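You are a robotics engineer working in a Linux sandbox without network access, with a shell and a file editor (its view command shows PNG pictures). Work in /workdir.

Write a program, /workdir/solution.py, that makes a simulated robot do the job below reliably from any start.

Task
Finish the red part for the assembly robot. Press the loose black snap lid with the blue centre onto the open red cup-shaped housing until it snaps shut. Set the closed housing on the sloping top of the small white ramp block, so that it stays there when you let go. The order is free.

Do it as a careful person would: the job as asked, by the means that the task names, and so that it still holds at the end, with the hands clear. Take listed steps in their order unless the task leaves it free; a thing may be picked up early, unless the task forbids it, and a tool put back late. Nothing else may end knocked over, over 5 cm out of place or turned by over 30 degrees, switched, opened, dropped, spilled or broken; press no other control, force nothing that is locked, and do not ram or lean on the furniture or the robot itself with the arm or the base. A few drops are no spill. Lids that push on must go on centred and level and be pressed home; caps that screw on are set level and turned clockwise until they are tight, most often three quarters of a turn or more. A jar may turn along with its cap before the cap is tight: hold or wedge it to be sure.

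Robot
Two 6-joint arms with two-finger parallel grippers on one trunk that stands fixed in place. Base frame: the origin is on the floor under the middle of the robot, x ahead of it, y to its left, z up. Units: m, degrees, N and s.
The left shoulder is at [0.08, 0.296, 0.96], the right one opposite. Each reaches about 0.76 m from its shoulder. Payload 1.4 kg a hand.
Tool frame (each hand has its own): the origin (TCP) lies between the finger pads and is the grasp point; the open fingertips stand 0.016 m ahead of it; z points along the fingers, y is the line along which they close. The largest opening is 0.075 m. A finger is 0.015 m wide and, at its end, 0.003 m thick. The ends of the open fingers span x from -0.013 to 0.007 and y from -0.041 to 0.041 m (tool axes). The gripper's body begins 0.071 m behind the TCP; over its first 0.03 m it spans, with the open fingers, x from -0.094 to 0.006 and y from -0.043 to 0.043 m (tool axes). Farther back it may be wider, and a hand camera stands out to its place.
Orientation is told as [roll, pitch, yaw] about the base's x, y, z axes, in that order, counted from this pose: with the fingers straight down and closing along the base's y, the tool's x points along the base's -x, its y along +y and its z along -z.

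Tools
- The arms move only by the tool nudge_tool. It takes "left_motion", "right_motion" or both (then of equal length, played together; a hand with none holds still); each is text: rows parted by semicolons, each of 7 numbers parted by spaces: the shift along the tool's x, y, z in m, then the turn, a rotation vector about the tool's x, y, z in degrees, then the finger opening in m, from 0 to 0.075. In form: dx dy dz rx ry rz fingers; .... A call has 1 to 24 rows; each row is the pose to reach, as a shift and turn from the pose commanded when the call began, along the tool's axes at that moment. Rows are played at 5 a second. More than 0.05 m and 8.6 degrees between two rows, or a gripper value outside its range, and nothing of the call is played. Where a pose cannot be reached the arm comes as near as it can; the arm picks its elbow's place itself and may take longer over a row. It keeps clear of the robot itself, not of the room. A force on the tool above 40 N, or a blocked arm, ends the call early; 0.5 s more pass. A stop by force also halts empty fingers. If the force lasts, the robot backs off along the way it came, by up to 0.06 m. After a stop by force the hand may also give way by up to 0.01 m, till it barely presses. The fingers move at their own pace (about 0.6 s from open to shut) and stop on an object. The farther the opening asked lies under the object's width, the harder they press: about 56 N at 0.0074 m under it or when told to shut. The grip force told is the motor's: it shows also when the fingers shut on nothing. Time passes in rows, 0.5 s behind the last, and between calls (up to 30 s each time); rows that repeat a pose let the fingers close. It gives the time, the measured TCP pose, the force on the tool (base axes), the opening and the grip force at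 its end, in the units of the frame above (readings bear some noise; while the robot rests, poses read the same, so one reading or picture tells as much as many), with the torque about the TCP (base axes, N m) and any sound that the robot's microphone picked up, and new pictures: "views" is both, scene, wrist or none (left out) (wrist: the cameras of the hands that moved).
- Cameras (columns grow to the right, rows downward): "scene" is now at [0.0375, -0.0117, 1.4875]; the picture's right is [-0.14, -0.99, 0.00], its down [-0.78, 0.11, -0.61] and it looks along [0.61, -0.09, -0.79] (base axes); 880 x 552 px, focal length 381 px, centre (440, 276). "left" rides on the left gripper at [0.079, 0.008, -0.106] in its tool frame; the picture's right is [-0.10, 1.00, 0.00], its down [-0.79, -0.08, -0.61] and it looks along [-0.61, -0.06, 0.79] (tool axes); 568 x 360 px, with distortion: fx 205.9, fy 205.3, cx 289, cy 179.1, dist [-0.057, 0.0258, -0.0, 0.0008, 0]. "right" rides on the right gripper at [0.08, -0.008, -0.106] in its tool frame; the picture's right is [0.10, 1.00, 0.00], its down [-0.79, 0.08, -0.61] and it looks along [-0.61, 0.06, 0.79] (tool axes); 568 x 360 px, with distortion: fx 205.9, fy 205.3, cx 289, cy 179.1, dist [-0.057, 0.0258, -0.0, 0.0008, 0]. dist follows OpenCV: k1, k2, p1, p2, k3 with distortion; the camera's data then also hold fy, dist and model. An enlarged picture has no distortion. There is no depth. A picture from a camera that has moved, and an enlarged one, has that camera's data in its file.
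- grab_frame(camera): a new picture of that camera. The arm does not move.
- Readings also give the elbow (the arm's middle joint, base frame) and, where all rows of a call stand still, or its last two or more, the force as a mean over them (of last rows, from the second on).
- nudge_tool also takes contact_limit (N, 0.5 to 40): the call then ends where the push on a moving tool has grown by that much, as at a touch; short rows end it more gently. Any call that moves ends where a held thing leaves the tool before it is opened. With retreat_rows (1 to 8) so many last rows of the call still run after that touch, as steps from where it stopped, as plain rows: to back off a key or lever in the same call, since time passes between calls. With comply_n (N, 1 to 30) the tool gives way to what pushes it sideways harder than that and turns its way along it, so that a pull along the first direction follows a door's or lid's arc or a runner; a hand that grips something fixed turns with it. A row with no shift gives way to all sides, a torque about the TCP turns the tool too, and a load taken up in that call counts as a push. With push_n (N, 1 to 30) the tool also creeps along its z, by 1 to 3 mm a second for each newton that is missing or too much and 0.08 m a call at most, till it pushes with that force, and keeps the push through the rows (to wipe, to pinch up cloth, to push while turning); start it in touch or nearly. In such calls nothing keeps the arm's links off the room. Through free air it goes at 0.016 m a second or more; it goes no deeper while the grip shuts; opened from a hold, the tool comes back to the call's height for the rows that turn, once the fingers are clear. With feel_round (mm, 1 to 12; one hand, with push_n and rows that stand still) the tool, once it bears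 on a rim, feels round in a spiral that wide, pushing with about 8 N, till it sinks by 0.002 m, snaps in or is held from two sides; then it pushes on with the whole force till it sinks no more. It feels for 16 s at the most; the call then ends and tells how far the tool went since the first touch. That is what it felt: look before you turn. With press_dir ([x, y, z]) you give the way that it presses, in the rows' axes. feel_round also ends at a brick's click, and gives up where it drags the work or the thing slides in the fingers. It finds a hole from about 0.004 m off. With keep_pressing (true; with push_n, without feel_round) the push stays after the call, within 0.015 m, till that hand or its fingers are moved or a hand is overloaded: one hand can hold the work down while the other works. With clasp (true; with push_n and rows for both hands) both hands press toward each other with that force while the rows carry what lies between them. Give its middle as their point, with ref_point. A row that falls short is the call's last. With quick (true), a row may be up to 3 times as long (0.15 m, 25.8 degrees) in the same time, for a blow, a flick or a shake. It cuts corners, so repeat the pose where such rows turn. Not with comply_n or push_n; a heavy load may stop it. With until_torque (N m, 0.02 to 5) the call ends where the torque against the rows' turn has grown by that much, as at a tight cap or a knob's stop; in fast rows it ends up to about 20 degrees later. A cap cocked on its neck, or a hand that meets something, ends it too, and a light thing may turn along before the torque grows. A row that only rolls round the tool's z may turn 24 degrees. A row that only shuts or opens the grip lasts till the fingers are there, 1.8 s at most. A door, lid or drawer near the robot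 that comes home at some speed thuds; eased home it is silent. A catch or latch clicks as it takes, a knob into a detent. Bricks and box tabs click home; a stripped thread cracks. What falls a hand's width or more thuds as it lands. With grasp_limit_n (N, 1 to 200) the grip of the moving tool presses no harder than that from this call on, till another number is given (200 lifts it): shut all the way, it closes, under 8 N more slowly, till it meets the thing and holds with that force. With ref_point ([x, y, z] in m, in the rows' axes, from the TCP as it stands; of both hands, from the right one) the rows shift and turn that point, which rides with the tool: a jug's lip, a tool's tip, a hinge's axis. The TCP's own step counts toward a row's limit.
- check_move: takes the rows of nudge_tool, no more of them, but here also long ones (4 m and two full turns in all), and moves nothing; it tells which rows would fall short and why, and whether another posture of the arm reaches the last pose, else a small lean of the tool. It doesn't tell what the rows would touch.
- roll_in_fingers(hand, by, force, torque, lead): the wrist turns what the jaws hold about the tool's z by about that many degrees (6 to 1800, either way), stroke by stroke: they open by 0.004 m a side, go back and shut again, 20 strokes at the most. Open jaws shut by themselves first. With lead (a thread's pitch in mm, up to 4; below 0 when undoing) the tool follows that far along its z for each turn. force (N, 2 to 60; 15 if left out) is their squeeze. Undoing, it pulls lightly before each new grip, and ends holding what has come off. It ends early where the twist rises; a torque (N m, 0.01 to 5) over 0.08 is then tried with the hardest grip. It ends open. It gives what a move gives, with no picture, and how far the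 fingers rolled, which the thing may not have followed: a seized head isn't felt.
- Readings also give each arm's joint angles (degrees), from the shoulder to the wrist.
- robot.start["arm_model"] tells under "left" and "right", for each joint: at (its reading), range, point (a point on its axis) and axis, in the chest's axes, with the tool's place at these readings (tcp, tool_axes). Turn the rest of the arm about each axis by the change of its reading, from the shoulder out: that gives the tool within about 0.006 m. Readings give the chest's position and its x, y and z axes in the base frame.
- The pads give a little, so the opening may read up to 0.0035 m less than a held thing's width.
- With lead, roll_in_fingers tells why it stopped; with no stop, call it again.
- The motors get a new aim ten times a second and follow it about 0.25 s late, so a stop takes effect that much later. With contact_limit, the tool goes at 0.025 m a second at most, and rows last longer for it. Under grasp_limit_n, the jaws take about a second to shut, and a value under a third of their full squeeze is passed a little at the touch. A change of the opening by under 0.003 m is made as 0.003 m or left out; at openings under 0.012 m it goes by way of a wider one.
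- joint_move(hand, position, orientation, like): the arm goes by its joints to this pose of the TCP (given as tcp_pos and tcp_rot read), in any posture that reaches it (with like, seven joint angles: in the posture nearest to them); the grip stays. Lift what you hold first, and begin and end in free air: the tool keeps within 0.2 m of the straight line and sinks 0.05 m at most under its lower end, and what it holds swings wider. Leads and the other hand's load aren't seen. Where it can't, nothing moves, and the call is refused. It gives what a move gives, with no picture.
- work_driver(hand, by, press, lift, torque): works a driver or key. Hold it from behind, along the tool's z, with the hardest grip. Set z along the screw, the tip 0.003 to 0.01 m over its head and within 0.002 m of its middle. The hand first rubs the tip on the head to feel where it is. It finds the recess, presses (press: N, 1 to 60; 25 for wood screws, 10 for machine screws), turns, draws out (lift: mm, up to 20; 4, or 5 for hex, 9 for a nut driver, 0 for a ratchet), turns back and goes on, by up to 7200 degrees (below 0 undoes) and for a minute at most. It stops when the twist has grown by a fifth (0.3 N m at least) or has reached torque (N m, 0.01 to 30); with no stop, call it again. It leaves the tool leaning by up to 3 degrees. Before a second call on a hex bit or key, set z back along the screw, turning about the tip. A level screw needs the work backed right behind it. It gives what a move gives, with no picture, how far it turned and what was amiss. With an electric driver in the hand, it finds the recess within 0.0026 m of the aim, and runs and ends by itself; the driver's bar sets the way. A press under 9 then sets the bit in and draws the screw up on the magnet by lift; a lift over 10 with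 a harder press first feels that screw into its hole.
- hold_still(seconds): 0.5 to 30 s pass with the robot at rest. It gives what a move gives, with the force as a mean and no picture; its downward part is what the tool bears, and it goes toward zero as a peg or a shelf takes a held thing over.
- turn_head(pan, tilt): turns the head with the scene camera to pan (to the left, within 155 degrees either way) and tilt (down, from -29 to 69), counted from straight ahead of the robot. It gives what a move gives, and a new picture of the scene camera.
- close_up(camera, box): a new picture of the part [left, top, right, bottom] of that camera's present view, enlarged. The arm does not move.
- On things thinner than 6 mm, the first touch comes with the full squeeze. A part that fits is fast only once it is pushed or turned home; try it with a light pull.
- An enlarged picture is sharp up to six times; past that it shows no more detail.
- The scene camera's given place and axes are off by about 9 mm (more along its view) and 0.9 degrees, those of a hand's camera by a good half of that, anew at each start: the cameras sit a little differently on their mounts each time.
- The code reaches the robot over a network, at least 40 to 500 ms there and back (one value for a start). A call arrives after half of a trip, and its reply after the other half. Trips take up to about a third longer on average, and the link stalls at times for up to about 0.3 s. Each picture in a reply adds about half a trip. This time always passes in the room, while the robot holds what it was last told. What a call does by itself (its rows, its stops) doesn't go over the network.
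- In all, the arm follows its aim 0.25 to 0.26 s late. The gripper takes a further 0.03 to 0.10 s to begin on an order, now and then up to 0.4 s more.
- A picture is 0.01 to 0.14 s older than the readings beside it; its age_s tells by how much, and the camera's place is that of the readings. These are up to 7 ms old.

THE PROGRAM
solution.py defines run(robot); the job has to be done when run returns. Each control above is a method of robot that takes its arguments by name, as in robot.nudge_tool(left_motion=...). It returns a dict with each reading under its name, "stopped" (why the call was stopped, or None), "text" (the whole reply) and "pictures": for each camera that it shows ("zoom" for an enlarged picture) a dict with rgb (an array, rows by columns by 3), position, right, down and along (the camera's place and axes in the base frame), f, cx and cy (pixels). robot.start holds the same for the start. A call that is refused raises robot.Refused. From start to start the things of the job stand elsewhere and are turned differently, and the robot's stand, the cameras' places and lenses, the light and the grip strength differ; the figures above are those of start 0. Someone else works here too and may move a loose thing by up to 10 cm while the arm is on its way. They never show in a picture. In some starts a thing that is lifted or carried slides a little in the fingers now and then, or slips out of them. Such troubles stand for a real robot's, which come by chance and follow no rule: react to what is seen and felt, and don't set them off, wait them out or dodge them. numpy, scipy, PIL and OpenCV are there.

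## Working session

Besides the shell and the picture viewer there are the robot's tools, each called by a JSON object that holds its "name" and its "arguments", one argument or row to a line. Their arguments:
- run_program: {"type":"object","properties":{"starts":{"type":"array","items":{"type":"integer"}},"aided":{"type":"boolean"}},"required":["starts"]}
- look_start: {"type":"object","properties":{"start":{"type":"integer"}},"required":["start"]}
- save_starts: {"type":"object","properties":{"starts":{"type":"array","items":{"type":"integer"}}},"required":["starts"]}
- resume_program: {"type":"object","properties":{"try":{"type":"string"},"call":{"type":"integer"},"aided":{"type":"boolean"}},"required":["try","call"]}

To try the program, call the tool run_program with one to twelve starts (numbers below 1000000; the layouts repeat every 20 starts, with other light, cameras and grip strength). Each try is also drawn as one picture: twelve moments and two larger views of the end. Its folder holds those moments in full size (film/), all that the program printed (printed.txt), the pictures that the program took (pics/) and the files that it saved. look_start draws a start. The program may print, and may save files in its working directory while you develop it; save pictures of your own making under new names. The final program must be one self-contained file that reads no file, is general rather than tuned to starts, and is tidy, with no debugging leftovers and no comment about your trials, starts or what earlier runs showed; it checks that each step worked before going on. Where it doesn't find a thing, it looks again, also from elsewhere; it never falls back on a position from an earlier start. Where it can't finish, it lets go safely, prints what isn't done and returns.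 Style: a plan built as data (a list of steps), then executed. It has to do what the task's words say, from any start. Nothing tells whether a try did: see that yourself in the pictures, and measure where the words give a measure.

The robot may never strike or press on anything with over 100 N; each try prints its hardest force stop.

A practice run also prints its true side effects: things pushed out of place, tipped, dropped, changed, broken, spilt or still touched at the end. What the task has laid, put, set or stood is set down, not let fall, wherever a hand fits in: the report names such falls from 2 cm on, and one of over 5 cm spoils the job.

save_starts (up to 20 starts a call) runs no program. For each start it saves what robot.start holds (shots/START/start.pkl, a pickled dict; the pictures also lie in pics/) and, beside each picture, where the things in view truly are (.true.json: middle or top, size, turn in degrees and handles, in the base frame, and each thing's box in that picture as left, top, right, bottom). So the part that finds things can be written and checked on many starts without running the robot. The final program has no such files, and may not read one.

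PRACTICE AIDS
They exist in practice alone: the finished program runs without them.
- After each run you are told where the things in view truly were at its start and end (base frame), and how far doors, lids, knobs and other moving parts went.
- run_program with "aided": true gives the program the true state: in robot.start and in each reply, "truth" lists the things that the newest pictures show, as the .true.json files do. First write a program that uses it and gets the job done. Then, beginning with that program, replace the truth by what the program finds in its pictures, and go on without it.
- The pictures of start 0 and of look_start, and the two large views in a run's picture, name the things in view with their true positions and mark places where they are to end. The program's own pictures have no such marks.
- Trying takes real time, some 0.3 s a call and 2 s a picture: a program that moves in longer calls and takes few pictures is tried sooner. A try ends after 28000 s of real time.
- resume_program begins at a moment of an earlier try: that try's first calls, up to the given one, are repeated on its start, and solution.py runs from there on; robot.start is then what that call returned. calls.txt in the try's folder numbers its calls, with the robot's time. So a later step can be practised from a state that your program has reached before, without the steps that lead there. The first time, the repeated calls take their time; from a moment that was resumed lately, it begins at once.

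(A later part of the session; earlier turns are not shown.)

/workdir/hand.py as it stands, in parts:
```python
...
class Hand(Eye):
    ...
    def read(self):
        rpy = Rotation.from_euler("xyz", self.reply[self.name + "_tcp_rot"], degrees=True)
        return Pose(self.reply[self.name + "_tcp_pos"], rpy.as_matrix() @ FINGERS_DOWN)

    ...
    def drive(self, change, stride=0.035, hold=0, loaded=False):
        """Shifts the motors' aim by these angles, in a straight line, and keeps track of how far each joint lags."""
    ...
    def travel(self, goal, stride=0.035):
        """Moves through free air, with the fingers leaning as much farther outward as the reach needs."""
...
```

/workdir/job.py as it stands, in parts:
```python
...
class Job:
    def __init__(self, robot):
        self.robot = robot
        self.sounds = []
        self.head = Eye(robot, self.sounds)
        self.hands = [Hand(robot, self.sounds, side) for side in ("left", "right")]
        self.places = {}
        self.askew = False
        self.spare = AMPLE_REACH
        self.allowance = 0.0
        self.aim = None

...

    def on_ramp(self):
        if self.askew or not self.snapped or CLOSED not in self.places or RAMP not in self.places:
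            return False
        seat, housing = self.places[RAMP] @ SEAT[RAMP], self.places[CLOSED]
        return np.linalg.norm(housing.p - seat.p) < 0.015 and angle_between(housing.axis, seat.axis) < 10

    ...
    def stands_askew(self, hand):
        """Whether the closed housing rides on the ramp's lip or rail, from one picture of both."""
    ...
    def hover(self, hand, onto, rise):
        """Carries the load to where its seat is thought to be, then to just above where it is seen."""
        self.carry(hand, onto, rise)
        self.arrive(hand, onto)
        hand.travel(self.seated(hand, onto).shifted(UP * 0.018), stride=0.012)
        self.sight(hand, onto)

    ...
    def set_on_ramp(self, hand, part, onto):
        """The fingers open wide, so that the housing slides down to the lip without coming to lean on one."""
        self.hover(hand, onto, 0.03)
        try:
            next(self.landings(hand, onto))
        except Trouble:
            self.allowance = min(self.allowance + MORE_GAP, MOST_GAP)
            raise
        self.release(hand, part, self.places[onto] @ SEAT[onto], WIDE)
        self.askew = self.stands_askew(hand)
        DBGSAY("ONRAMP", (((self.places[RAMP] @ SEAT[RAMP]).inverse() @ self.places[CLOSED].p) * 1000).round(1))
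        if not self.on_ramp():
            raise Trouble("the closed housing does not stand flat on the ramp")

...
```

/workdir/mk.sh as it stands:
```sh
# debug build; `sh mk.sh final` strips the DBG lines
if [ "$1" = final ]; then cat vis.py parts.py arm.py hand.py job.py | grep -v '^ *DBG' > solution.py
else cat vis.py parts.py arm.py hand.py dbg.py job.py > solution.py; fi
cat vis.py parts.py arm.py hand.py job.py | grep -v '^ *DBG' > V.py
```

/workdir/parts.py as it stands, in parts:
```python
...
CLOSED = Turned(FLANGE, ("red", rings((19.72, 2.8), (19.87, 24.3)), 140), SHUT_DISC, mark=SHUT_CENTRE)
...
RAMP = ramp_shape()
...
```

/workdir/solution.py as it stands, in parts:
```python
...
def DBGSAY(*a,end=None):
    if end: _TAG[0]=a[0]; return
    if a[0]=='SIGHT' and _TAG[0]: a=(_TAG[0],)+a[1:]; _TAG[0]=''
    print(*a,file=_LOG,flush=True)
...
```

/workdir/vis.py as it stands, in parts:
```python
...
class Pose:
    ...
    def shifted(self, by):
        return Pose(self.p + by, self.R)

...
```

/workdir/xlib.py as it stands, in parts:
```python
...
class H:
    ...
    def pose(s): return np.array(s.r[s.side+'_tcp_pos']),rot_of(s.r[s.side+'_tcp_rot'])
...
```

```bash
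cd /workdir && cat hand.py && cat arm.py
```

```text
# ---------------------------------------------------------------- eyes and hands

TIP = np.array([0.0062, 0.0, 0.0155])      # midway between the corners of the fingertips, in the tool's frame
TIP_HALF_THICKNESS = 0.0013
FINE_JOINTS = [0, 1, 3]
WIDE, READY, SHUT = 0.075, 0.056, 0.0
FINGERTIP_STATIONS = ((5, 0.33), (-10, 0.34), (-22, 0.36), (-3, 0.38), (15, 0.37), (-30, 0.4))
ROWS = 24
LONGEST_LAG = 0.105                        # an aim farther from the tool than this counts as a blocked arm


def hand_balls(opening):
    """Centres and radii of balls that fill out the fingers and the gripper's body; the camera comes last."""
    finger = MM * np.array([(4, 14, 2), (-4, 14, 2), (3, 0, 3), (-18, 0, 3), (2, -15, 4), (-16, -15, 4),
                            (-34, -15, 4), (2, -35, 4), (-27, -35, 4), (-56, -35, 4)])
    balls = [(x, side * (opening / 2 + radius), z, radius) for x, z, radius in finger for side in (-1, 1)]
    balls += [(x, y, -0.085, 0.015) for x in (-0.08, -0.04, 0) for y in (-0.03, 0, 0.03)]
    balls = np.array(balls + [(0.05, 0, -0.13, 0.015), (0.088, 0, -0.118, 0.026)])
    return balls[:, :3], balls[:, 3]


class Trouble(Exception):
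    """A step did not work; the robot lets go, looks again and plans anew."""


class Eye:
    """A camera that finds the parts."""

    name = "scene"
    lean = 1.5

    def __init__(self, robot, sounds):
        self.robot, self.sounds = robot, sounds
        self.whole = View(robot.start["pictures"][self.name])

    def listen(self, reply):
        """Adds the lid's sounds to the list that all eyes and hands share."""
        self.sounds += re.findall("snap|pop", str(reply.get("heard")))
        return reply

    def take(self, reply):
        self.listen(reply)
        return View(next(iter(reply["pictures"].values())))

    def overview(self):
        self.whole = self.take(self.robot.grab_frame(camera=self.name))

    def close_up(self, points, margin):
        pixels = self.whole.project(points)
        border = margin * self.whole.scale(points.mean(0))
        low, high = pixels.min(0) - border, pixels.max(0) + border
        size = np.clip(high - low, self.whole.size / 6, self.whole.size)
        corner = np.clip((low + high - size) / 2, 0, self.whole.size - size)
        return self.take(self.robot.close_up(camera=self.name, box=[int(v) for v in (*corner, *(corner + size))]))

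    def spot(self, view, shape, guess, radius, before=(), any_turn=False):
        """The shape's pose near the guess and how well it fits; `before` lists shapes and poses that may hide it."""
        covers = [cover(view, other.cloud, pose) for other, pose in before]
        pose, share = locate(view, shape, guess, radius, self.lean, any_turn, covers)
        DBG(view, [(shape, pose)], share, NAME.get(shape, "lid top"))
        return pose, share


class Hand(Eye):
    """An arm with its gripper and camera. `pose` is the tool's pose as read, put right by what the camera saw."""

    lean = 6.0

    def __init__(self, robot, sounds, side):
        self.name = side
        super().__init__(robot, sounds)
        self.arm = Arm(robot.start, side)
        self.lag = np.zeros(6)
        self.reply = robot.start
        self.mount = self.read().inverse() @ self.whole.pose
        self.skew = np.eye(3)
        self.knows_camera = False
        self.large_errors = []
        self.opening = WIDE
        self.load = self.held = None
        self.note()

    def read(self):
        rpy = Rotation.from_euler("xyz", self.reply[self.name + "_tcp_rot"], degrees=True)
        return Pose(self.reply[self.name + "_tcp_pos"], rpy.as_matrix() @ FINGERS_DOWN)

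    def note(self, reply=None):
        self.reply = reply or self.reply
        self.pose = self.read() @ Pose((0, 0, 0), self.skew)
        self.width = self.reply[self.name + "_gripper_width"]
        self.joints = np.array(self.reply[self.name + "_joint angles"])[JOINTS]
        self.whole.pose = self.pose @ self.mount

    def take(self, reply):
        if self.name + "_tcp_pos" in reply:
            self.note(reply)
        view = super().take(reply)
        view.pose = self.pose @ self.mount
        return view

    @property
    def tip(self):
        return self.pose @ TIP

    @property
    def load_pose(self):
        return self.pose @ self.held

    @property
    def grips(self):
        return self.opening == SHUT and 0.033 < self.width < 0.047

    def joints_for(self, goal):
        step = self.read().inverse() @ Pose(goal.p, goal.R @ self.skew.T)
        return self.arm.solve(self.arm.state(self.joints)[0] @ step, self.joints)

    def play(self, steps):
        """Plays these shifts of the motors' aim, told in the tool's frame, in as few calls as may be."""
        origin = Pose((0, 0, 0))
        for first in range(0, len(steps), ROWS):
            rows = [origin.inverse() @ step for step in steps[first:first + ROWS]]
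            text = ";".join(" ".join(f"{v:.5f}" for v in (*row.p, *turn_of(row.R), self.opening)) for row in rows)
            self.note(self.listen(self.robot.nudge_tool(**{self.name + "_motion": text})))
            origin = origin @ rows[-1]
            if self.reply["stopped"]:
                self.lag = np.zeros(6)
                raise Trouble(f"the {self.name} hand was stopped: {self.reply['stopped']}")

    def drive(self, change, stride=0.035, hold=0, loaded=False):
        """Shifts the motors' aim by these angles, in a straight line, and keeps track of how far each joint lags."""
        before, aim = self.joints, self.joints + self.lag
        way = self.arm.line(aim, aim + change, stride)
        self.play(way + way[-1:] * hold)
        self.lag = aim + change - self.joints
        DBGMOVE(self, change)
        if self.load and not self.grips:
            raise Trouble(f"the {NAME[self.load]} has left the {self.name} hand")
        if not loaded:
            moved = self.joints - before
            self.lag += 0.5 * (np.abs(moved) > 0.35) * (np.sign(moved) * FRICTION - self.lag)

    def advance(self, angles, stride=0.035, loaded=False):
        """Turns the joints by these angles, allowing for their friction; the others are left at ease."""
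        way = np.sign(angles)
        self.drive(angles + way * np.maximum(FRICTION, way * self.lag) - self.lag, stride, loaded=loaded)

    def go(self, goal, near=0.006, stride=0.035):
        """Moves straight through free air."""
        for _ in range(2):
            joints = self.joints_for(goal)
            if joints is None:
                raise Trouble(f"the {self.name} hand cannot reach its goal")
            angles = joints - self.joints
            self.advance(angles * (np.abs(angles) > LEAST_TURN), stride)
            DBGMISS(self, goal.p)
            miss = np.linalg.norm(goal.p - self.pose.p)
            if miss > 0.018 and goal.p[2] < self.pose.p[2] + 0.01:
                self.ease()
                raise Trouble(f"the {self.name} hand was held up")
            if miss < near:
                return

    def travel(self, goal, stride=0.035):
        """Moves through free air, with the fingers leaning as much farther outward as the reach needs."""
        across = np.cross(self.arm.outward(goal.p), UP)
        for lean in range(0, 45, 4):
            R = turn(across * lean) @ goal.R
            leaning = Pose(goal @ TIP - R @ TIP, R)
            if self.joints_for(leaning.shifted(self.arm.outward(goal.p) * 0.012)) is not None:
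                break
        self.go(leaning, stride=stride)

    def creep(self, shift, least):
        """Shifts the fingertips finely, by one joint for each direction: base, shoulder and wrist."""
        rates = self.arm.state(self.joints)[1][:, FINE_JOINTS]
        rates = rates[:3] + np.cross(rates[3:].T, self.tip - self.pose.p).T
        turns = np.linalg.solve(rates, shift)
        angles = np.zeros(6)
        angles[FINE_JOINTS] = np.degrees(turns) * (np.abs(turns) * np.linalg.norm(rates, axis=0) > least)
        self.advance(angles, stride=0.008)

    def sink(self, depth):
        """Lowers the hand by the shoulder alone, which keeps it from straying sideways."""
        rate = self.arm.state(self.joints)[1][2, SHOULDER]
        self.advance(np.eye(6)[SHOULDER] * np.degrees(-depth / rate), stride=0.004, loaded=depth > 0)

    def touch_down(self):
        """Lowers the load until something bears it, so that the hand sinks no farther."""
        patience = 6
        for _ in range(40):
            height = self.pose.p[2]
            self.sink(0.003)
            patience = 3 if height - self.pose.p[2] > 0.0012 else patience - 1
            if patience == 0:
                return
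        raise Trouble(f"the {self.name} hand found nothing to set its load on")

    def lean_on(self, point, force):
        """Changes the push of the hand at that point by this force, and leaves its pose as it is."""
        self.drive(self.arm.lag_for(self.joints, point - self.pose.p, force), stride=0.01, hold=1, loaded=True)

    def ease(self):
        self.drive(-self.lag, stride=0.01, loaded=True)

    def set_fingers(self, opening):
        self.opening, self.load = opening, None
        self.drive(np.zeros(6), hold=2)

    def fingertip_error(self):
        """How far from their true place the camera sees the two open fingertips, or None if it doesn't."""
        span = np.array([0, self.width / 2 + TIP_HALF_THICKNESS, 0])
        tips = self.pose @ np.array([TIP - span, TIP + span])
        view = self.close_up(tips, 0.02)
        scale = view.scale(tips[0])
        grid = np.dstack(np.meshgrid(*map(np.arange, view.size))).astype(float)
        grey, rays = view.rgb[..., :2].sum(2), []
        for tip in tips:
            pixel = view.project(tip)
            ahead = unit(view.project(tip + self.pose.R @ (MM, 0, 0)) - pixel)
            near = np.linalg.norm(grid - pixel, axis=2) < 0.022 * scale
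            dark, light = np.percentile(grey[near], (2, 60))
            mask = near & (grey < (dark + light) / 2)
            _, labels, stats, _ = cv2.connectedComponentsWithStats(mask.astype(np.uint8))
            if light < 1.4 * dark or len(stats) < 2:
                return None
            finger = grid[labels == 1 + np.argmax(stats[1:, cv2.CC_STAT_AREA])]
            reach = finger @ ahead
            end = finger[reach > reach.max() - 0.7 * MM * scale].mean(0)
            rays.append(view.ray(end + ahead * (reach.max() - end @ ahead)) @ self.pose.R)
        ranges = np.linalg.lstsq(np.column_stack([-rays[0], rays[1]]), 2 * span, rcond=None)[0]
        seen = self.mount.p + ranges[:, None] * np.array(rays)
        DBG(view, [], 0, f"tips {((seen.mean(0) - TIP) * 1000).round(1)} {((seen[1] - seen[0] - 2 * span) * 1000).round(1)}")
        return seen.mean(0) - TIP if np.linalg.norm(seen[1] - seen[0] - 2 * span) < 0.003 else None

    def learn_camera(self):
        """Finds the camera's true place on the hand, from two looks at the fingertips that agree."""
        errors = []
        for heading, reach in FINGERTIP_STATIONS:
            self.travel(self.arm.station(heading, reach, 0))
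            error = self.fingertip_error()
            if error is None:
                continue
            if any(np.linalg.norm(error - other) < 0.0015 for other in errors):
                self.mount, self.knows_camera = self.mount.shifted(-error), True
                return self.note()
            errors.append(error)
        raise Trouble(f"the {self.name} camera does not see the fingertips well")

    def level_by(self, seen, axis):
        """Takes the hand's true lean from a part whose axis is known; gives that part's corrected pose."""
        in_tool = self.pose.inverse() @ seen
        skew = self.read().R.T @ turn_onto(seen.axis, axis) @ self.pose.R
        if np.linalg.norm(turn_of(skew)) < 12:
            self.skew = skew
            self.note()
        return self.pose @ in_tool


# ---------------------------------------------------------------- the arms

FINGERS_DOWN = np.diag([-1.0, 1.0, -1.0])
JOINTS = [0, 1, 3, 4, 5, 6]
STIFFNESS = np.radians([80, 80, 80, 40, 10, 10])          # N m for a degree of lag
FRICTION = np.array([0.15, 0.8, 0.55, 0.4, 0.22, 0.33])   # degrees by which a moving joint lags
LEAST_TURN = np.array([0.05, 0.15, 0.15, 0.15, 0.15, 0.15])
STRAIGHT_ELBOW = 15.0
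SHOULDER, ELBOW, WRIST = 1, 2, 3
ELBOW_PACE = 0.1                                          # most that the elbow's leverage may change in a row


def tool_turn(heading, tilt):
    """Fingers that close level and lean outward along the heading."""
    return turn(UP * heading) @ turn((0, -tilt, 0)) @ FINGERS_DOWN


class Arm:
    """The kinematics of an arm, from the robot's own description of it."""

    def __init__(self, start, side):
        model = start["arm_model"][side]
        self.zero, self.limits, points, self.axes = (np.array(model[key], float)[JOINTS]
                                                     for key in ("at", "range", "point", "axis"))
        self.limits += (2, -2)
        self.limits[ELBOW, 0] = STRAIGHT_ELBOW
        self.axes = unit(self.axes)
        self.points = points + start["chest position"]
        self.length = np.linalg.norm(np.diff(points[SHOULDER:WRIST + 1], axis=0), axis=1).sum()
        self.tool = Pose(np.add(model["tcp"], start["chest position"]),
                         Rotation.from_matrix(np.transpose(model["tool_axes"])).as_matrix())

    def state(self, joints):
        """The tool's pose, and how it shifts (m) and turns (rad) for a radian of each joint."""
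        link, points, axes = Pose((0, 0, 0)), [], []
        for point, axis, angle in zip(self.points, self.axes, joints - self.zero):
            points.append(link @ point)
            axes.append(link.R @ axis)
            R = turn(axis * angle)
            link = link @ Pose(point - R @ point, R)
        tool = link @ self.tool
        return tool, np.hstack([np.cross(axes, tool.p - np.array(points)), axes]).T

    def solve(self, goal, joints):
        """The joint angles for a pose of the tool, or None where it is out of reach."""
        errors = [np.inf] * 3
        while len(errors) < 33:
            tool, rates = self.state(joints)
            miss = np.r_[goal.p - tool.p, np.radians(turn_of(goal.R @ tool.R.T))]
            errors.append(np.linalg.norm(miss))
            if errors[-1] < 5e-5:
                return joints
            if errors[-1] > 0.95 * errors[-4]:
                break
            step = np.degrees(np.linalg.solve(rates.T @ rates + 1e-5 * np.eye(6), rates.T @ miss))
            joints = np.clip(joints + step / max(1, np.abs(step).max() / 20), *self.limits.T)
        return None

    def line(self, start, end, stride):
        """Rows for a straight move between two postures; they get shorter as the elbow nears straight."""
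        origin, goal = self.state(start)[0], self.state(end)[0]
        step, parts = origin.inverse() @ goal, np.linspace(0, 1, 41)
        wrist = self.tool.inverse() @ self.points[WRIST]
        spans = np.linalg.norm([origin.toward(goal, part) @ wrist - self.points[SHOULDER] for part in parts], axis=1)
        bends = np.sqrt(np.maximum(1 - (spans / self.length) ** 2, 0) + 0.005)
        even = max(np.linalg.norm(step.p) / stride, np.linalg.norm(turn_of(step.R)) / 7, 0.5) / 40
        rows = np.r_[0, np.cumsum(np.maximum(np.abs(np.diff(1 / bends)) / ELBOW_PACE, even))]
        marks = np.linspace(0, rows[-1], int(np.ceil(rows[-1])) + 1)[1:]
        return [Pose((0, 0, 0)).toward(step, part) for part in np.interp(marks, rows, parts)]

    def lag_for(self, joints, lever, force):
        """By how much the soft joints must be aimed ahead to push with this force, at `lever` from the TCP."""
        return self.state(joints)[1].T @ np.r_[force, np.cross(lever, force)] / STIFFNESS

    def stray(self, joints, lag):
        """How far the aim lies from the tool under that lag."""
        return np.linalg.norm(self.state(joints + lag)[0].p - self.state(joints)[0].p)

    def reach(self, point):
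        return np.linalg.norm((point - self.points[0])[:2])

    def outward(self, point):
        return unit((point - self.points[0]) * (1, 1, 0))

    def heading(self, point):
        x, y, _ = self.outward(point)
        return np.degrees(np.arctan2(y, x))

    def station(self, heading, reach, tilt):
        """A pose well above the bench; the heading counts away from the other arm."""
        heading *= np.sign(self.points[0, 1])
        place = self.points[0] * (1, 1, 0) + turn(UP * heading) @ (reach, 0, BENCH_Z + 0.115)
        return Pose(place, tool_turn(heading, tilt))
```

```bash
cd /workdir && cat vis.py && cat parts.py; tail -30 runs/043_start341/log.txt
```

```text
"""Snaps the lid onto the red housing and sets the closed housing on the ramp block.

The head camera finds the parts, a plan is made as a list of steps, and each step is steered and checked
by the hand's own camera. When a step fails, the robot lets go safely, looks again and plans anew.
"""
import re
from collections import namedtuple
from contextlib import suppress

import cv2
import numpy as np
from scipy.optimize import least_squares
from scipy.spatial import ConvexHull
from scipy.spatial.transform import Rotation

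UP = np.array([0.0, 0.0, 1.0])
MM = 0.001


# ---------------------------------------------------------------- geometry

def unit(v):
    return v / (np.linalg.norm(v, axis=-1, keepdims=True) + 1e-12)


def turn(degrees):
    return cv2.Rodrigues(np.radians(np.asarray(degrees, float)))[0]


def turn_of(matrix):
    return Rotation.from_matrix(matrix).as_rotvec(degrees=True)


def angle_between(a, b):
    return np.degrees(np.arctan2(np.linalg.norm(np.cross(a, b)), a @ b))


def turn_onto(a, b):
    """The smallest rotation that takes direction a to direction b."""
    axis = np.cross(a, b)
    return turn(axis / (np.linalg.norm(axis) + 1e-12) * angle_between(a, b))


class Pose:
    def __init__(self, p, R=None):
        self.p = np.array(p, float)
        self.R = np.eye(3) if R is None else np.array(R, float)

    def __matmul__(self, other):
        if isinstance(other, Pose):
            return Pose(self.p + self.R @ other.p, self.R @ other.R)
        return np.asarray(other) @ self.R.T + self.p

    def inverse(self):
        return Pose(-self.R.T @ self.p, self.R.T)

    def shifted(self, by):
        return Pose(self.p + by, self.R)

    def toward(self, other, part):
        return Pose(self.p + part * (other.p - self.p), turn(part * turn_of(other.R @ self.R.T)) @ self.R)

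    @property
    def axis(self):
        return self.R[:, 2]


# ---------------------------------------------------------------- finding shapes in pictures

class View:
    """A picture together with its camera."""

    def __init__(self, picture):
        self.rgb = cv2.GaussianBlur(np.asarray(picture["rgb"], np.float32), (0, 0), 0.8)
        axes = np.column_stack([picture[k] for k in ("right", "down", "along")])
        self.pose = Pose(picture["position"], Rotation.from_matrix(axes).as_matrix())
        self.focal = np.array([picture["f"], picture.get("fy", picture["f"])], float)
        self.centre = np.array([picture["cx"], picture["cy"]], float) - 0.5
        self.radial = np.asarray(picture.get("dist", (0, 0)), float)[:2]
        self.size = np.array(self.rgb.shape[1::-1])

    def stretch(self, xy):
        r2 = np.minimum((xy ** 2).sum(-1, keepdims=True), 4.0)
        return 1 + self.radial[0] * r2 + self.radial[1] * r2 ** 2

    def project(self, points):
        local = (points - self.pose.p) @ self.pose.R
        xy = local[..., :2] / np.maximum(local[..., 2:], MM)
        return xy * self.stretch(xy) * self.focal + self.centre

    def ray(self, pixel):
        xy = bent = (np.asarray(pixel, float) - self.centre) / self.focal
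        for _ in range(8):
            xy = bent / self.stretch(xy)
        return unit(np.append(xy, np.ones_like(xy[..., :1]), -1)) @ self.pose.R.T

    def at_height(self, pixel, z):
        ray = self.ray(pixel)
        return self.pose.p + ray * (z - self.pose.p[2]) / min(ray[2], -0.01)

    def scale(self, point):
        """Pixels for a metre at that point."""
        return self.focal[0] / max((point - self.pose.p) @ self.pose.axis, 0.01)

    def shows(self, pixels, margin=0):
        return ((pixels >= margin) & (pixels <= self.size - 1 - margin)).all(-1)

    def sample(self, pixels):
        x, y = np.moveaxis(pixels.astype(np.float32), -1, 0)
        return cv2.remap(self.rgb, x, y, cv2.INTER_LINEAR, borderMode=cv2.BORDER_REPLICATE)


def feature(name, rgb):
    """How red, blue or pale (less like wood) a colour is; "shade" and "any" give channels that may go either way."""
    r, g, b = np.moveaxis(rgb, -1, 0)
    if name == "red":
        return (r - g) / (r + g + 20)
    if name == "blue":
        return (b - r) / (b + r + 60)
    if name == "pale":
        return np.log((b + 12) / (r + 12))
    shade = np.log(r + g + 40)
    return shade[..., None] if name == "shade" else np.stack([shade, 1.5 * feature("pale", rgb)], -1)


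def rings(*profile):
    """Points of a turned piece, from (radius, height) pairs in mm."""
    a = np.linspace(0, 2 * np.pi, 120, endpoint=False)
    return MM * np.vstack([np.c_[r * np.cos(a), r * np.sin(a), np.full_like(a, h)] for r, h in profile])


def outline(view, pose, cloud, count):
    """Evenly spread points on the outline of a convex piece, their outward normals, and the outline."""
    pixels = view.project(pose @ cloud)
    a = cv2.convexHull(pixels.astype(np.float32), returnPoints=False).ravel()
    b = np.roll(a, -1)
    steps = pixels[b] - pixels[a]
    lengths = np.linalg.norm(steps, axis=1) + 1e-9
    ends = np.cumsum(lengths)
    along = (np.arange(count) + 0.5) * ends[-1] / count
    k = np.searchsorted(ends, along)
    rest = ((ends[k] - along) / lengths[k])[:, None]
    normals = steps[k, ::-1] * (1, -1) / lengths[k, None]
    return cloud[a[k]] * rest + cloud[b[k]] * (1 - rest), normals, pixels[a].astype(np.float32)


def cover(view, cloud, pose):
    return cv2.convexHull(view.project(pose @ cloud).astype(np.float32))


def within(polygon, pixels, margin=0.0):
    return np.array([cv2.pointPolygonTest(polygon, (float(u), float(v)), True) > -margin
                     for u, v in pixels], bool)


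class Turned:
    """A turned part: convex pieces, each with the picture feature that falls off at its outline."""

    freedom = np.array([1, 1, 0])

    def __init__(self, *pieces, mark=None, above=-1.0):
        self.pieces, self.mark, self.above = pieces, mark, above * MM
        self.cloud = np.vstack([cloud for _, cloud, _ in pieces])
        self.hull = ConvexHull(self.cloud).equations

    def edges(self, view, pose):
        lines = [outline(view, pose, cloud, count) for _, cloud, count in self.pieces]
        for (kind, _, _), line in zip(self.pieces, lines):
            points, normals, _ = line
            keep = points[:, 2] > self.above
            for other in lines:
                if other is not line:
                    keep &= ~within(other[2], view.project(pose @ points), 1.0)
            yield kind, points[keep], normals[keep]
        if self.mark is not None:
            yield "blue", *outline(view, pose, self.mark, 100)[:2]


class Block:
    """A flat-sided part made of convex pieces, each given by its edges (pairs of corners in mm)."""

    freedom = np.array([1, 1, 1])

    def __init__(self, *pieces):
        pieces = [MM * np.array(piece, float) for piece in pieces]
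        self.corners = [piece.reshape(-1, 3) for piece in pieces]
        self.faces = [ConvexHull(corners).equations for corners in self.corners]
        self.cloud = np.vstack(pieces).reshape(-1, 3)
        self.hull = ConvexHull(self.cloud).equations
        points, tangents = [], []
        for a, b in np.vstack(pieces):
            count = int(np.linalg.norm(b - a) / (2.5 * MM))
            points += [a + (b - a) * (n + 0.5) / count for n in range(count)]
            tangents += [unit(b - a)] * count
        self.points, self.tangents = np.array(points), np.array(tangents)

    def edges(self, view, pose):
        toward = unit(pose.inverse() @ view.pose.p - self.points)
        seen = np.ones(len(self.points), bool)
        for faces in self.faces:
            depth = -(self.points @ faces[:, :3].T + faces[:, 3]) - 0.3 * MM
            rate = toward @ faces[:, :3].T
            reached = depth / np.where(rate == 0, 1e-9, rate)
            enters = np.where(rate < 0, reached, 0).max(1).clip(0)
            leaves = np.where(rate >= 0, reached, np.inf).min(1)
            seen &= enters >= leaves
        points = self.points[seen]
        pixels = view.project(pose @ points)
        steps = view.project(pose @ (points + self.tangents[seen] * MM)) - pixels
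        normals = unit(steps[:, ::-1] * (1, -1))
        outlines = [cover(view, corners, pose) for corners in self.corners]
        ahead, behind = (~np.any([within(polygon, pixels + normals * way * view.scale(pose.p) * 0.1 * MM)
                                  for polygon in outlines], axis=0) for way in (1, -1))
        rim = ahead | behind
        yield "pale", points[rim], np.where(ahead[:, None], normals, -normals)[rim]
        yield "shade", points[~rim], normals[~rim]


def find_edges(view, kind, pixels, normals, reach):
    """For each point the offset along its normal to the best edge nearby, and that edge's strength."""
    offsets = np.arange(-reach - 4, reach + 5.0)
    line = pixels[:, None] + offsets[:, None] * normals[:, None]
    tangents = (normals[:, ::-1] * (1, -1))[:, None]
    colours = np.mean([view.sample(line + k * tangents) for k in (-2, 0, 2)], axis=0)
    change = np.linalg.norm(colours[:, :-2] - colours[:, 2:], axis=2)
    level = feature(kind, colours)
    drop = level[:, :-2] - level[:, 2:]
    if drop.ndim == 3:
        drop = np.linalg.norm(drop, axis=2)
    offsets, rows = offsets[1:-1], np.arange(len(pixels))
    nearness = (1 - 0.5 * (offsets / reach) ** 2) * (np.abs(offsets) <= reach)
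    rough = np.clip(np.argmax(np.sqrt(np.maximum(drop, 0) * change) * nearness, axis=1), 3, len(offsets) - 4)
    best = rough + np.argmax([change[rows, rough + k] for k in range(-2, 3)], axis=0) - 2
    before, peak, after = (change[rows, best + k] for k in (-1, 0, 1))
    fine = 0.5 * (before - after) / np.minimum(before - 2 * peak + after, -1e-9)
    return offsets[best] + np.clip(fine, -1, 1), drop[rows, rough] * (peak >= np.maximum(before, after))


EDGE_STRENGTH = {"red": 0.05, "blue": 0.025, "pale": 0.02, "shade": 0.03, "any": 0.03}
LEAST_SHOWN = 0.6       # edges that are hidden beyond this part of them count as not found


def fit(view, shape, guess, lean=5.0, reaches=(3, 2, 1.2, 0.8, 0.8), covers=()):
    """Moves the shape's edges onto the picture's. Gives the pose and the share of edges found."""
    pose, share = guess, 0.0
    leeway = 0.05 * np.linalg.norm(guess.p - view.pose.p)
    for reach_mm in reaches:
        scale = view.scale(pose.p) * MM
        reach = int(np.clip(round(reach_mm * scale), 3, 45))
        found, wanted = [], 0
        for kind, points, normals in shape.edges(view, pose):
            wanted += LEAST_SHOWN * len(points)
            pixels = view.project(pose @ points)
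            keep = view.shows(pixels, 4)
            for polygon in covers:
                keep &= ~within(polygon, pixels, scale)
            if keep.any():
                offsets, strength = find_edges(view, kind, pixels[keep], normals[keep], reach)
                found.append((points[keep], normals[keep], offsets, strength / EDGE_STRENGTH[kind]))
        if sum(len(f[0]) for f in found) < 30:
            return pose, 0.0
        points, normals, offsets, strength = (np.concatenate(column) for column in zip(*found))
        targets = view.project(pose @ points) + normals * offsets[:, None]
        weights = np.clip(strength - 0.5, 0, 1)
        spread = max(0.6, reach / 6)
        start = pose

        def moved(x):
            return Pose(start.p + x[:3] * MM, start.R @ turn(x[3:] * shape.freedom))

        def misses(x):
            return ((view.project(moved(x) @ points) - targets) * normals).sum(1)

        def residuals(x):
            off = misses(x) / spread
            robust = np.sign(off) * np.sqrt(np.log1p(off ** 2))
            pose = moved(x)
            return np.r_[0.5 * weights * robust, (pose.axis - guess.axis) / np.radians(lean), x[5] / 20,
                         (pose.p - guess.p) / leeway]

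        x = least_squares(residuals, np.zeros(6), method="lm", max_nfev=200).x
        pose = moved(x)
        matched = (np.abs(misses(x)) < max(1.5, 0.4 * scale)) & (strength > 1)
        share = matched.sum() / max(len(matched), wanted)
    return pose, share


def search(view, shape, guesses, radius, keep=3):
    """Slides each guess across the picture and gives the placings whose edges match best."""
    shrink = min(1.0, 1 / (view.scale(guesses[0].p) * MM))
    small = cv2.resize(view.rgb, None, fx=shrink, fy=shrink, interpolation=cv2.INTER_AREA)
    half = int(radius * view.scale(guesses[0].p) * shrink) + 1
    maps, results = {}, []

    def edge_map(kind, sector):
        if (kind, sector) not in maps:
            level = feature(kind, small)
            dx, dy = (cv2.Sobel(level, cv2.CV_32F, *order).reshape(level.shape) / 8 for order in ((1, 0), (0, 1)))
            c, s = np.cos(sector * np.pi / 8), np.sin(sector * np.pi / 8)
            across, along = -(dx * c + dy * s), np.abs(dy * c - dx * s)
            if level.ndim == 3:
                across, along = np.linalg.norm(across, axis=2), np.linalg.norm(along, axis=2)
            match = np.clip((across - along) / (1.5 * EDGE_STRENGTH[kind]), 0, 1).astype(np.float32)
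            maps[kind, sector] = np.pad(cv2.GaussianBlur(match, (0, 0), 1.0), 2 * half)
        return maps[kind, sector]

    for guess in guesses:
        total, count = np.zeros((2 * half + 1,) * 2, np.float32), 0
        for kind, points, normals in shape.edges(view, guess):
            cells = np.rint((view.project(guess @ points) + 0.5) * shrink - 0.5).astype(int) + half
            sectors = np.rint(np.arctan2(normals[:, 1], normals[:, 0]) * 8 / np.pi).astype(int) % 16
            count += len(points)
            for (u, v), sector in zip(cells, sectors):
                window = edge_map(kind, sector)[v:v + 2 * half + 1, u:u + 2 * half + 1]
                if min(u, v) >= 0 and window.shape == total.shape:
                    total += window
        _, score, _, best = cv2.minMaxLoc(total)
        middle = guess @ shape.cloud.mean(0)
        ray = view.ray(view.project(middle) + (np.array(best) - half) / shrink)
        there = view.pose.p + ray * ((middle - view.pose.p) @ view.pose.axis) / (ray @ view.pose.axis)
        results.append((score / max(count, 1), guess.shifted(there - middle)))
    return [pose for _, pose in sorted(results, key=lambda result: -result[0])[:keep]]


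# ---------------------------------------------------------------- the parts (mm, origin under the middle)

BENCH_Z = 0.92
RAMP_SLOPE = 22.0


def ramp_top(x):
    return 21.4 - x * np.tan(np.radians(RAMP_SLOPE))


def ramp_shape():
    def across(x, z, end=24.8):
        return (x, -24.8, z), (x, end, z)

    def along(y, above):
        return (-27, y, ramp_top(-27) + above), (27, y, ramp_top(27) + above)

    def uprights(corners, low, high):
        return [((x, y, low(x)), (x, y, high(x))) for x, y in corners]

    corners = [(a * x, b * y) for x, y in ((31, 24.8), (29.8, 26)) for a in (-1, 1) for b in (-1, 1)]
    wedge = [across(31, 0), across(-31, 0), ((-29.8, 26, 0), (29.8, 26, 0)), ((-29.8, -26, 0), (29.8, -26, 0)),
             across(-31, 31.2), across(-28.8, ramp_top(-28.8)), across(27.2, ramp_top(27.2), 23.6),
             along(-26, -1.1), along(-24.9, 0), along(23.6, 0),
             *uprights(corners, lambda x: 0, lambda x: ramp_top(x) - 2.7)]
    lip = [across(31, 13.5), across(27.9, 14.7, 23.6),
           *uprights([(x, y) for x in (27.2, 31) for y in (-24.8, 24.8)], lambda x: 8, lambda x: 9)]
    rail = [along(26, 2.6), along(23.7, 2.4),
            *uprights([(x, y) for x in (-27, 27) for y in (23.6, 26)], lambda x: ramp_top(x) - 2, ramp_top)]
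    return Block(wedge, lip, rail)


def lid_shapes(height):
    disc = rings((19.91, height + 4.13), (19.91, height + 9.23), (19.35, height + 9.95))
    return ("any", disc, 140), rings((8.96, height + 10.25))


LID_HOME = 22.1
FLANGE_RADIUS = 22.6
FLANGE = ("red", rings((FLANGE_RADIUS, 0), (FLANGE_RADIUS, 2.8)), 140)
(DISC, CENTRE), (SHUT_DISC, SHUT_CENTRE) = lid_shapes(0), lid_shapes(LID_HOME)
HOUSING = Turned(FLANGE, ("red", rings((19.72, 2.8), (19.87, 24.3), (17.75, 26.57)), 140))
CLOSED = Turned(FLANGE, ("red", rings((19.72, 2.8), (19.87, 24.3)), 140), SHUT_DISC, mark=SHUT_CENTRE)
LID = Turned(DISC, mark=CENTRE)
LID_TOP = Turned(DISC, mark=CENTRE, above=4.5)
RAMP = ramp_shape()
SPOT = "spot"

NAME = {HOUSING: "housing", CLOSED: "closed housing", LID: "lid", RAMP: "ramp", SPOT: "free spot"}
SURE_FIT = {HOUSING: 0.85, CLOSED: 0.8, LID: 0.8, LID_TOP: 0.8, RAMP: 0.8}
GOOD_FIT = {HOUSING: 0.5, CLOSED: 0.6, LID: 0.6, RAMP: 0.45}
FAIR_FIT = 0.4
LEAN_COST = 0.02        # of a fit's share, for leaning from the guess by as much as is expected
RAMP_LEAN = 1.0         # the ramp's faint edges show its lean badly, so it is held to what is known already
PATCH = {HOUSING: ("red", 0.013, 300, 3500), CLOSED: ("red", 0.008, 200, 3500),      # colour, height, mm²
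         LID: ("blue", 0.01, 40, 500), RAMP: ("pale", 0.02, 700, 6500)}
WORK_AREA = np.array([(0.25, -0.55), (0.73, 0.55)])     # corners of the part of the bench that the arms reach
ABOVE_WOOD = {"red": 0.22, "blue": 0.33, "pale": 0.16}


def colours_at(view, points):
    pixels = view.project(points)
    pixels = np.rint(pixels[view.shows(pixels)]).astype(int)
    return view.rgb[pixels[:, 1], pixels[:, 0]]


def wood_colour(view):
    samples = colours_at(view, np.array([(x, y, BENCH_Z) for x in np.linspace(0.4, 0.65, 12)
                                         for y in np.linspace(-0.25, 0.3, 24)]))
    if len(samples) < 10:
        samples = view.rgb.reshape(-1, 3)
    return np.median(samples[samples.sum(1) >= np.median(samples.sum(1))], axis=0)


def unlike_wood(kind, colours, wood):
    return feature(kind, colours) > feature(kind, wood) + ABOVE_WOOD[kind]


def patches(view, shape):
    """Places on the bench where a patch of the part's colour and rough size shows."""
    kind, height, least, most = PATCH[shape]
    wood = wood_colour(view)
    mask = unlike_wood(kind, view.rgb, wood)
    if shape is RAMP:
        mask &= view.rgb.sum(2) > 0.6 * wood.sum()
    _, _, stats, middles = cv2.connectedComponentsWithStats(mask.astype(np.uint8))
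    found = []
    for area, middle in zip(stats[1:, cv2.CC_STAT_AREA], middles[1:]):
        place = view.at_height(middle, BENCH_Z + height)
        at_hand = (WORK_AREA[0] < place[:2]).all() and (place[:2] < WORK_AREA[1]).all()
        if at_hand and least < area / (view.scale(place) * MM) ** 2 < most:
            found.append(Pose(place - UP * height))
    return sorted(found, key=lambda pose: np.linalg.norm(pose.p[:2] - WORK_AREA.mean(0)))


def bare_places(view):
    """Places on the near part of the bench with nothing but wood around them."""
    wood, disc = wood_colour(view), rings(*((radius, 0) for radius in range(10, 61, 10)))
    for x in np.arange(0.38, 0.55, 0.02):
        for y in np.arange(-0.26, 0.27, 0.02):
            place = Pose((x, y, BENCH_Z))
            colours = colours_at(view, place @ disc)
            taken = unlike_wood("red", colours, wood) | unlike_wood("pale", colours, wood)
            if len(colours) == len(disc) and taken.mean() < 0.02:
                yield place


def locate(view, shape, guess, radius, lean, any_turn=False, covers=()):
    """The part's pose near the guess and the share of its edges that were found."""
    if shape is RAMP and not any_turn:
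        lean = RAMP_LEAN
    fits = [] if any_turn else [fit(view, shape, guess, lean, covers=covers)]
    if fits and fits[0][1] >= SURE_FIT[shape]:
        return fits[0]
    sight = guess.p - view.pose.p
    depths = (0,) if np.linalg.norm(sight) > 0.4 else (-0.016, -0.008, 0, 0.008, 0.016)
    yaws = range(0, 360, 8) if any_turn else (-5, 0, 5) if shape is RAMP else (0,)
    guesses = [Pose(guess.p + unit(sight) * depth, guess.R @ turn(UP * yaw)) for depth in depths for yaw in yaws]
    starts = search(view, shape, guesses, radius, keep=4 if shape is RAMP else 2)
    fits += [fit(view, shape, start, lean, covers=covers) for start in starts]
    return max(fits, key=lambda result: result[1] - LEAN_COST * angle_between(result[0].axis, guess.axis) / lean)
ARRIVE closed housing [16. -2.  7.]
   l t249.3 at [484.5  64.4 983.8] q [27.5 28.4 71.1 48.8 86.   1.1] lag [-0.3   1.06 -0.3  -0.07  0.26  0.04] F [-1.1, 0.2, 1.3] w 0.056 0.1 
      miss r,t,z [-2.2 -2.  -4.1]
   pic 86 closed housing [0.4908 0.0663 0.9267] lean [-0.2 -0.3] share 1.0
   l t250.9 at [487.5  67.5 971.7] q [27.1 28.3 74.  45.8 86.   1. ] lag [-0.43 -1.    0.55 -0.8   0.    0.1 ] F [3.1, -2.4, 0.0] w 0.056 0.0 
      miss r,t,z [-1.4 -0.6 -2.6]
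   pic 87 closed housing [0.4908 0.0666 0.9281] lean [0. 0.] share 0.96
GRIPMISS [ 1.9 -0.1 -0. ]
   l t252.9 at [487.9  68.5 973. ] q [26.9 28.  74.4 45.5 85.8  1. ] lag [-0.09 -0.7   0.15 -0.3   0.2   0.1 ] F [3.07, -2.17, 0.51] w 0.0384 56.3 
   pic 88 closed housing [0.4904 0.067  0.9287] lean [-0.1  0. ] share 0.91
GRIP closed housing [-1.   0.6 27.7]
STEP set_on_ramp left closed housing ramp
AIM ramp lean 0.0
   l t254.5 at [488.7  68.4 993.2] q [26.8 28.3 69.4 50.  85.7  1. ] lag [ 0.1   0.8  -0.22  0.27  0.1   0.  ] F [-6.5, 3.8, -4.3] w 0.0384 55.8 
      miss r,t,z [0.8 0.3 1.6]
   pic 89 closed housing [0.4913 0.0667 0.9489] lean [-0.4 -0.1] share 0.93
   l t257.3 at [ 463.5  156.9 1020.3] q [ 25.3   3.1 102.8  27.7 104.3  -2.4] lag [ 0.06 -0.92  0.92 -1.06  0.79 -0.36] F [6.7, -3.9, 2.1] w 0.0384 56.0 
      miss r,t,z [-0.9  0.3 -0.6]
   pic 90 closed housing [0.4801 0.1639 0.9798] lean [ 10.7 -18.5] share 0.99
   pic 91 ramp [0.4793 0.1635 0.9292] lean [-0.1 -0.5] share 0.73
   pic 92 ramp [0.4787 0.1636 0.9291] lean [-0.  -0.1] share 0.76
ARRIVE ramp [-1.  6.  2.]
AIM ramp lean 0.0
TROUBLE the left hand was stopped: stopped in row 1 (left hand): the held thing left the tool; the commanded pose is now the measured one
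   l t263.8 at [ 250.3  459.2 1040.5] q [-42.2   0.4  89.6  84.1  87.    1.3] lag [-0.26  0.17 -0.17  0.04 -0.42 -0.43] F [-3.1, -5.1, -6.1] w 0.0744 0.1 
      miss r,t,z [-1.9 -0.5  5.5]
   pic 93 ramp [0.4649 0.1617 0.9167] lean [-0.1  0.1] share 0.7
   pic 94 ramp [ 0.5707 -0.2475  0.9568] lean [-0.4  3.4] share 0.29
   pic 95 closed housing [0.4516 0.1745 0.9369] lean [ 11.3 -18.6] share 0.98
PLAN []
```

```bash
cd /workdir && cat runs/0{39,40,41,42,43}_*/log.txt | grep -E '^TROUBLE' | cut -c1-110 | sort | uniq -c | sort -rn; echo; cat runs/0{39,40,41,42,43}_*/log.txt | grep -E '^(FLAT)' | cut -c1-80 | awk '{print}' | sort | head -70; cat exp7.py; cat dbg.py
```

```text
      8 TROUBLE the ramp gives way under the closed housing
      6 TROUBLE the lid has popped off the housing
      4 TROUBLE the housing is not where it was
      4 TROUBLE the housing is hard to reach
      2 TROUBLE the lid does not come down on the middle of the housing
      2 TROUBLE the housing seems to have been moved
      1 TROUBLE the left hand was stopped: stopped in row 1 (left hand): the held thing left the tool; the commanded p
      1 TROUBLE the fingers do not settle round the lid
      1 TROUBLE a part has been moved

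FLAT [ 0.   1.6 -0.6] 0.1 -0.5 0.77
FLAT [ 0.   2.6 -0.4] 0.1 -0.4 0.77
FLAT [ 0.   3.  -0.4] 0.0 -0.4 0.83
FLAT [ 0.1 -0.2 -0.6] 0.1 -0.5 0.77
FLAT [ 0.1 -0.6 -0.1] 2.1 0.8 0.8
FLAT [ 0.1 -1.6 -0.3] 0.7 0.0 0.78
FLAT [ 0.1 -3.5 -0.6] 0.6 -0.3 0.72
FLAT [ 0.2  0.5 -0.5] 0.2 -0.5 0.77
FLAT [ 0.2  3.6 -0.5] 0.5 -0.3 0.54
FLAT [ 0.2 -0.3 -0.5] 1.9 0.3 0.76
FLAT [ 0.2 -0.8 -0.3] 0.8 0.0 0.84
FLAT [ 0.2 -1.2 -0.5] 0.6 -0.2 0.7
FLAT [ 0.3  0.3 -0.3] 0.7 0.0 0.91
FLAT [ 0.3 -1.2 -0.6] 0.1 -0.5 0.81
FLAT [ 0.4 -0.1 -0.5] 0.2 -0.4 0.83
FLAT [ 0.4 -0.4 -0.5] 2.3 0.4 0.71
FLAT [ 0.4 -0.8 -0.3] 1.7 0.4 0.76
FLAT [ 0.5  1.7 -1.1] 0.1 -1.0 0.7
FLAT [ 0.5  2.4 -0.6] 2.0 0.2 0.7
FLAT [ 0.5 -1.6 -0.5] 1.8 0.2 0.83
FLAT [ 0.6  0.5 -0. ] 1.7 0.6 0.81
FLAT [ 0.6 -2.4 -0.5] 0.1 -0.5 0.75
FLAT [ 0.7  1.7 -0.7] 0.5 -0.5 0.66
FLAT [ 0.8  0.  -0.8] 0.4 -0.6 0.71
FLAT [ 0.8  0.3 -0.7] 0.3 -0.6 0.75
FLAT [ 0.8  1.1 -0.8] 0.4 -0.6 0.72
FLAT [ 0.8 -4.  -0.7] 0.3 -0.5 0.69
FLAT [ 0.9  0.2 -1.1] 0.4 -1.0 0.69
FLAT [ 0.9  1.7 -0.7] 0.5 -0.5 0.73
FLAT [ 1.   0.2 -0.8] 0.5 -0.6 0.78
FLAT [ 1.2  0.7 -1.3] 0.4 -1.1 0.78
FLAT [ 1.6  1.6 -1.7] 0.8 -1.4 0.77
FLAT [ 2.  -1.5  1.4] 0.8 1.7 0.63
FLAT [ 2.  -2.1  1.7] 0.8 2.1 0.82
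FLAT [-0.   2.5 -0.4] 0.4 -0.3 0.82
FLAT [-0.   3.4 -0.6] 0.2 -0.5 0.8
FLAT [-0.  -8.1  0.2] 0.8 0.5 0.8
FLAT [-0.1  0.9 -0.3] 0.5 -0.1 0.74
FLAT [-0.1  1.6 -0.4] 0.1 -0.4 0.72
FLAT [-0.1 -0.5 -0.7] 1.0 -0.3 0.84
FLAT [-0.2 -1.7 -0.6] 0.3 -0.5 0.88
FLAT [-0.3  0.3  0.3] 2.2 1.1 0.85
FLAT [-0.3  5.3  1.7] 2.7 2.8 0.67
FLAT [-0.3 -0.9 -0.8] 0.1 -0.8 0.9
FLAT [-0.4 -1.6 -0.7] 0.2 -0.6 0.82
FLAT [-0.5 -3.9 -1. ] 0.1 -0.9 0.8
FLAT [-0.6 -0.5  0.8] 2.2 1.7 0.82
FLAT [-0.7 -1.2  0.8] 0.3 0.9 0.81
FLAT [-0.7 -1.4  0.7] 0.3 0.8 0.81
FLAT [-0.7 -3.4  0.8] 2.0 1.6 0.78
FLAT [0.1 0.8 0. ] 0.8 0.3 0.8

# ---- test build only: the first placement is called askew, to practise seating it again
_lean = Job.lean_on_slope
_first = [True]
def _once(self, hand):
    lean = _lean(self, hand)
    if _first[0]:
        _first[0] = False
        return 9.0
    return lean
Job.lean_on_slope = _once


np.set_printoptions(precision=4,suppress=True,linewidth=200)
DBGN=[0]
_LOG=open('log.txt','w')
_TAG=['']
def DBGSAY(*a,end=None):
    if end: _TAG[0]=a[0]; return
    if a[0]=='SIGHT' and _TAG[0]: a=(_TAG[0],)+a[1:]; _TAG[0]=''
    print(*a,file=_LOG,flush=True)
def DBG(view,items,share=None,tag=''):
    im=cv2.cvtColor((255*(np.clip(view.rgb,0,255)/255)**0.7).astype(np.uint8),cv2.COLOR_RGB2BGR)
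    for shape,pose in items:
        if pose is None: continue
        for f,pts,n in shape.edges(view,pose):
            for u,v in view.project(pose@pts):
                if abs(u)<1e4 and abs(v)<1e4: cv2.circle(im,(int(round(u)),int(round(v))),1,(0,255,0),-1)
    DBGN[0]+=1
    cv2.putText(im,f'{DBGN[0]} {tag} {np.round(share,2) if share is not None else ""}',(4,34),0,0.6,(0,255,255),2)
    cv2.imwrite(f'dbg_{DBGN[0]:03d}.jpg',im)
    DBGSAY(f'   pic {DBGN[0]} {tag}',*[f'{pose.p} lean {turn_of(turn_onto(UP,pose.axis))[:2].round(1)}' for _,pose in items if pose is not None],'share',np.round(share,2) if share is not None else '')
def DBGMOVE(h,change):
    r=h.reply
    extra={k:v for k,v in r.items() if not k.startswith(('left_','right_','chest','head','text','truth','pictures')) and k!='t' and v is not None and 'allow' not in k}
    DBGSAY(f'   {h.name[0]} t{r["t"]} at',(h.pose.p*1000).round(1),'q',h.joints,'lag',h.lag.round(2),'F',r.get(h.name+'_mean force',r[h.name+'_wrist_force']),'w',h.width,r[h.name+'_grip_force'],extra or '')
def DBGMISS(h,p):
    a=np.radians(h.arm.heading(p)); d=(h.pose.p-p)*1000
    DBGSAY('      miss r,t,z',np.round([d[0]*np.cos(a)+d[1]*np.sin(a),-d[0]*np.sin(a)+d[1]*np.cos(a),d[2]],1))
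def DBGSIGHT(job,h,onto,tag='SIGHT'):
    load=h.pose@h.held; seat=job.places[onto]@job.aim; d=turn(-UP*h.arm.heading(seat.p))@(load.p-seat.p)*1000
    g=h.held.inverse()
    DBGSAY(tag,NAME[onto],'rtz',d.round(2),'ang',round(angle_between(load.axis,seat.axis),1),'tip in part',((g@TIP)*1000).round(1),'g',round(angle_between(-g.axis,UP),1),'skew',turn_of(h.skew).round(1))
def DBGSIGHT2(job,h,onto,tag):
    keep=h.skew,dict(job.places),h.held
    DBGSAY(tag,end=' ')
    try: job.sight(h,onto)
    except Trouble: DBGSAY('SIGHT failed')
    if tag!='AFTER': h.skew,job.places,h.held=keep; h.note()
import pickle
_FITS=open('fits.pkl','wb')
_vi=View.__init__
def _view(self,picture): _vi(self,picture); self.call=int(np.asarray(picture['rgb'],np.int64).sum())
View.__init__=_view
_locate=locate
def locate(view,shape,guess,radius,lean,any_turn=False,covers=()):
    r=_locate(view,shape,guess,radius,lean,any_turn,covers)
    pickle.dump(dict(n=DBGN[0]+1,call=view.call,cam=(view.pose.p,view.pose.R),shape=NAME.get(shape,'lid top'),guess=(guess.p,guess.R),radius=radius,lean=lean,any_turn=any_turn,covers=covers,pose=(r[0].p,r[0].R),share=r[1]),_FITS); _FITS.flush()
    return r
```

```bash
cd /workdir && mkdir -p keep/ctx8src && cp vis.py parts.py arm.py hand.py job.py keep/ctx8src/ && python3 - <<'E'
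s=open('job.py').read()
s=s.replace("        self.askew = False\n","        self.set_flat = False\n")
s=s.replace('''    def on_ramp(self):
        if self.askew or not self.snapped or CLOSED not in self.places or RAMP not in self.places:
            return False
''','''    def on_ramp(self):
        """Whether the closed housing has been set down flat on the ramp, not dropped there, and has stayed."""
        if not (self.set_flat and self.snapped and CLOSED in self.places and RAMP in self.places):
            return False
''')
s=s.replace('''        self.hover(hand, onto, 0.03)
        try:
''','''        self.set_flat = False
        self.hover(hand, onto, 0.03)
        try:
''')
s=s.replace("        self.askew = self.stands_askew(hand)\n","        self.set_flat = not self.stands_askew(hand)\n")
open('job.py','w').write(s)
E
grep -n "askew\|set_flat" job.py
cat > exp9.py <<'E'

# ---- fault injection (test build only): the closed housing is dropped over the ramp, once
_landings = Job.landings
_left = [1]
_rng = [None]
def _faulty(self, hand, onto):
    if onto is RAMP and _left[0]:
        _left[0] = 0
        shift = np.r_[_rng[0].uniform(-0.012, 0.012, 2), _rng[0].uniform(-0.004, 0.012)]
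        DBGSAY("INJECT drop", (shift * 1000).round(0))
        hand.travel(hand.pose.shifted(shift), 0.012)
        self.robot.nudge_tool(**{hand.name + "_motion": "0 0 0 0 0 0 0.046;0 0 0 0 0 0 0.046"})
        hand.opening = 0.046
        hand.drive(np.zeros(6), hold=3)
    return _landings(self, hand, onto)
Job.landings = _faulty
_run = run
def run(robot):
    _rng[0] = np.random.default_rng(int(np.asarray(robot.start["pictures"]["scene"]["rgb"], np.int64).sum()))
    _run(robot)
E
sh mk.sh && cat exp9.py >> solution.py && python3 -m py_compile solution.py
```

```text
104:        self.set_flat = False
120:        if not (self.set_flat and self.snapped and CLOSED in self.places and RAMP in self.places):
238:    def stands_askew(self, hand):
476:        self.set_flat = False
484:        self.set_flat = not self.stands_askew(hand)
```

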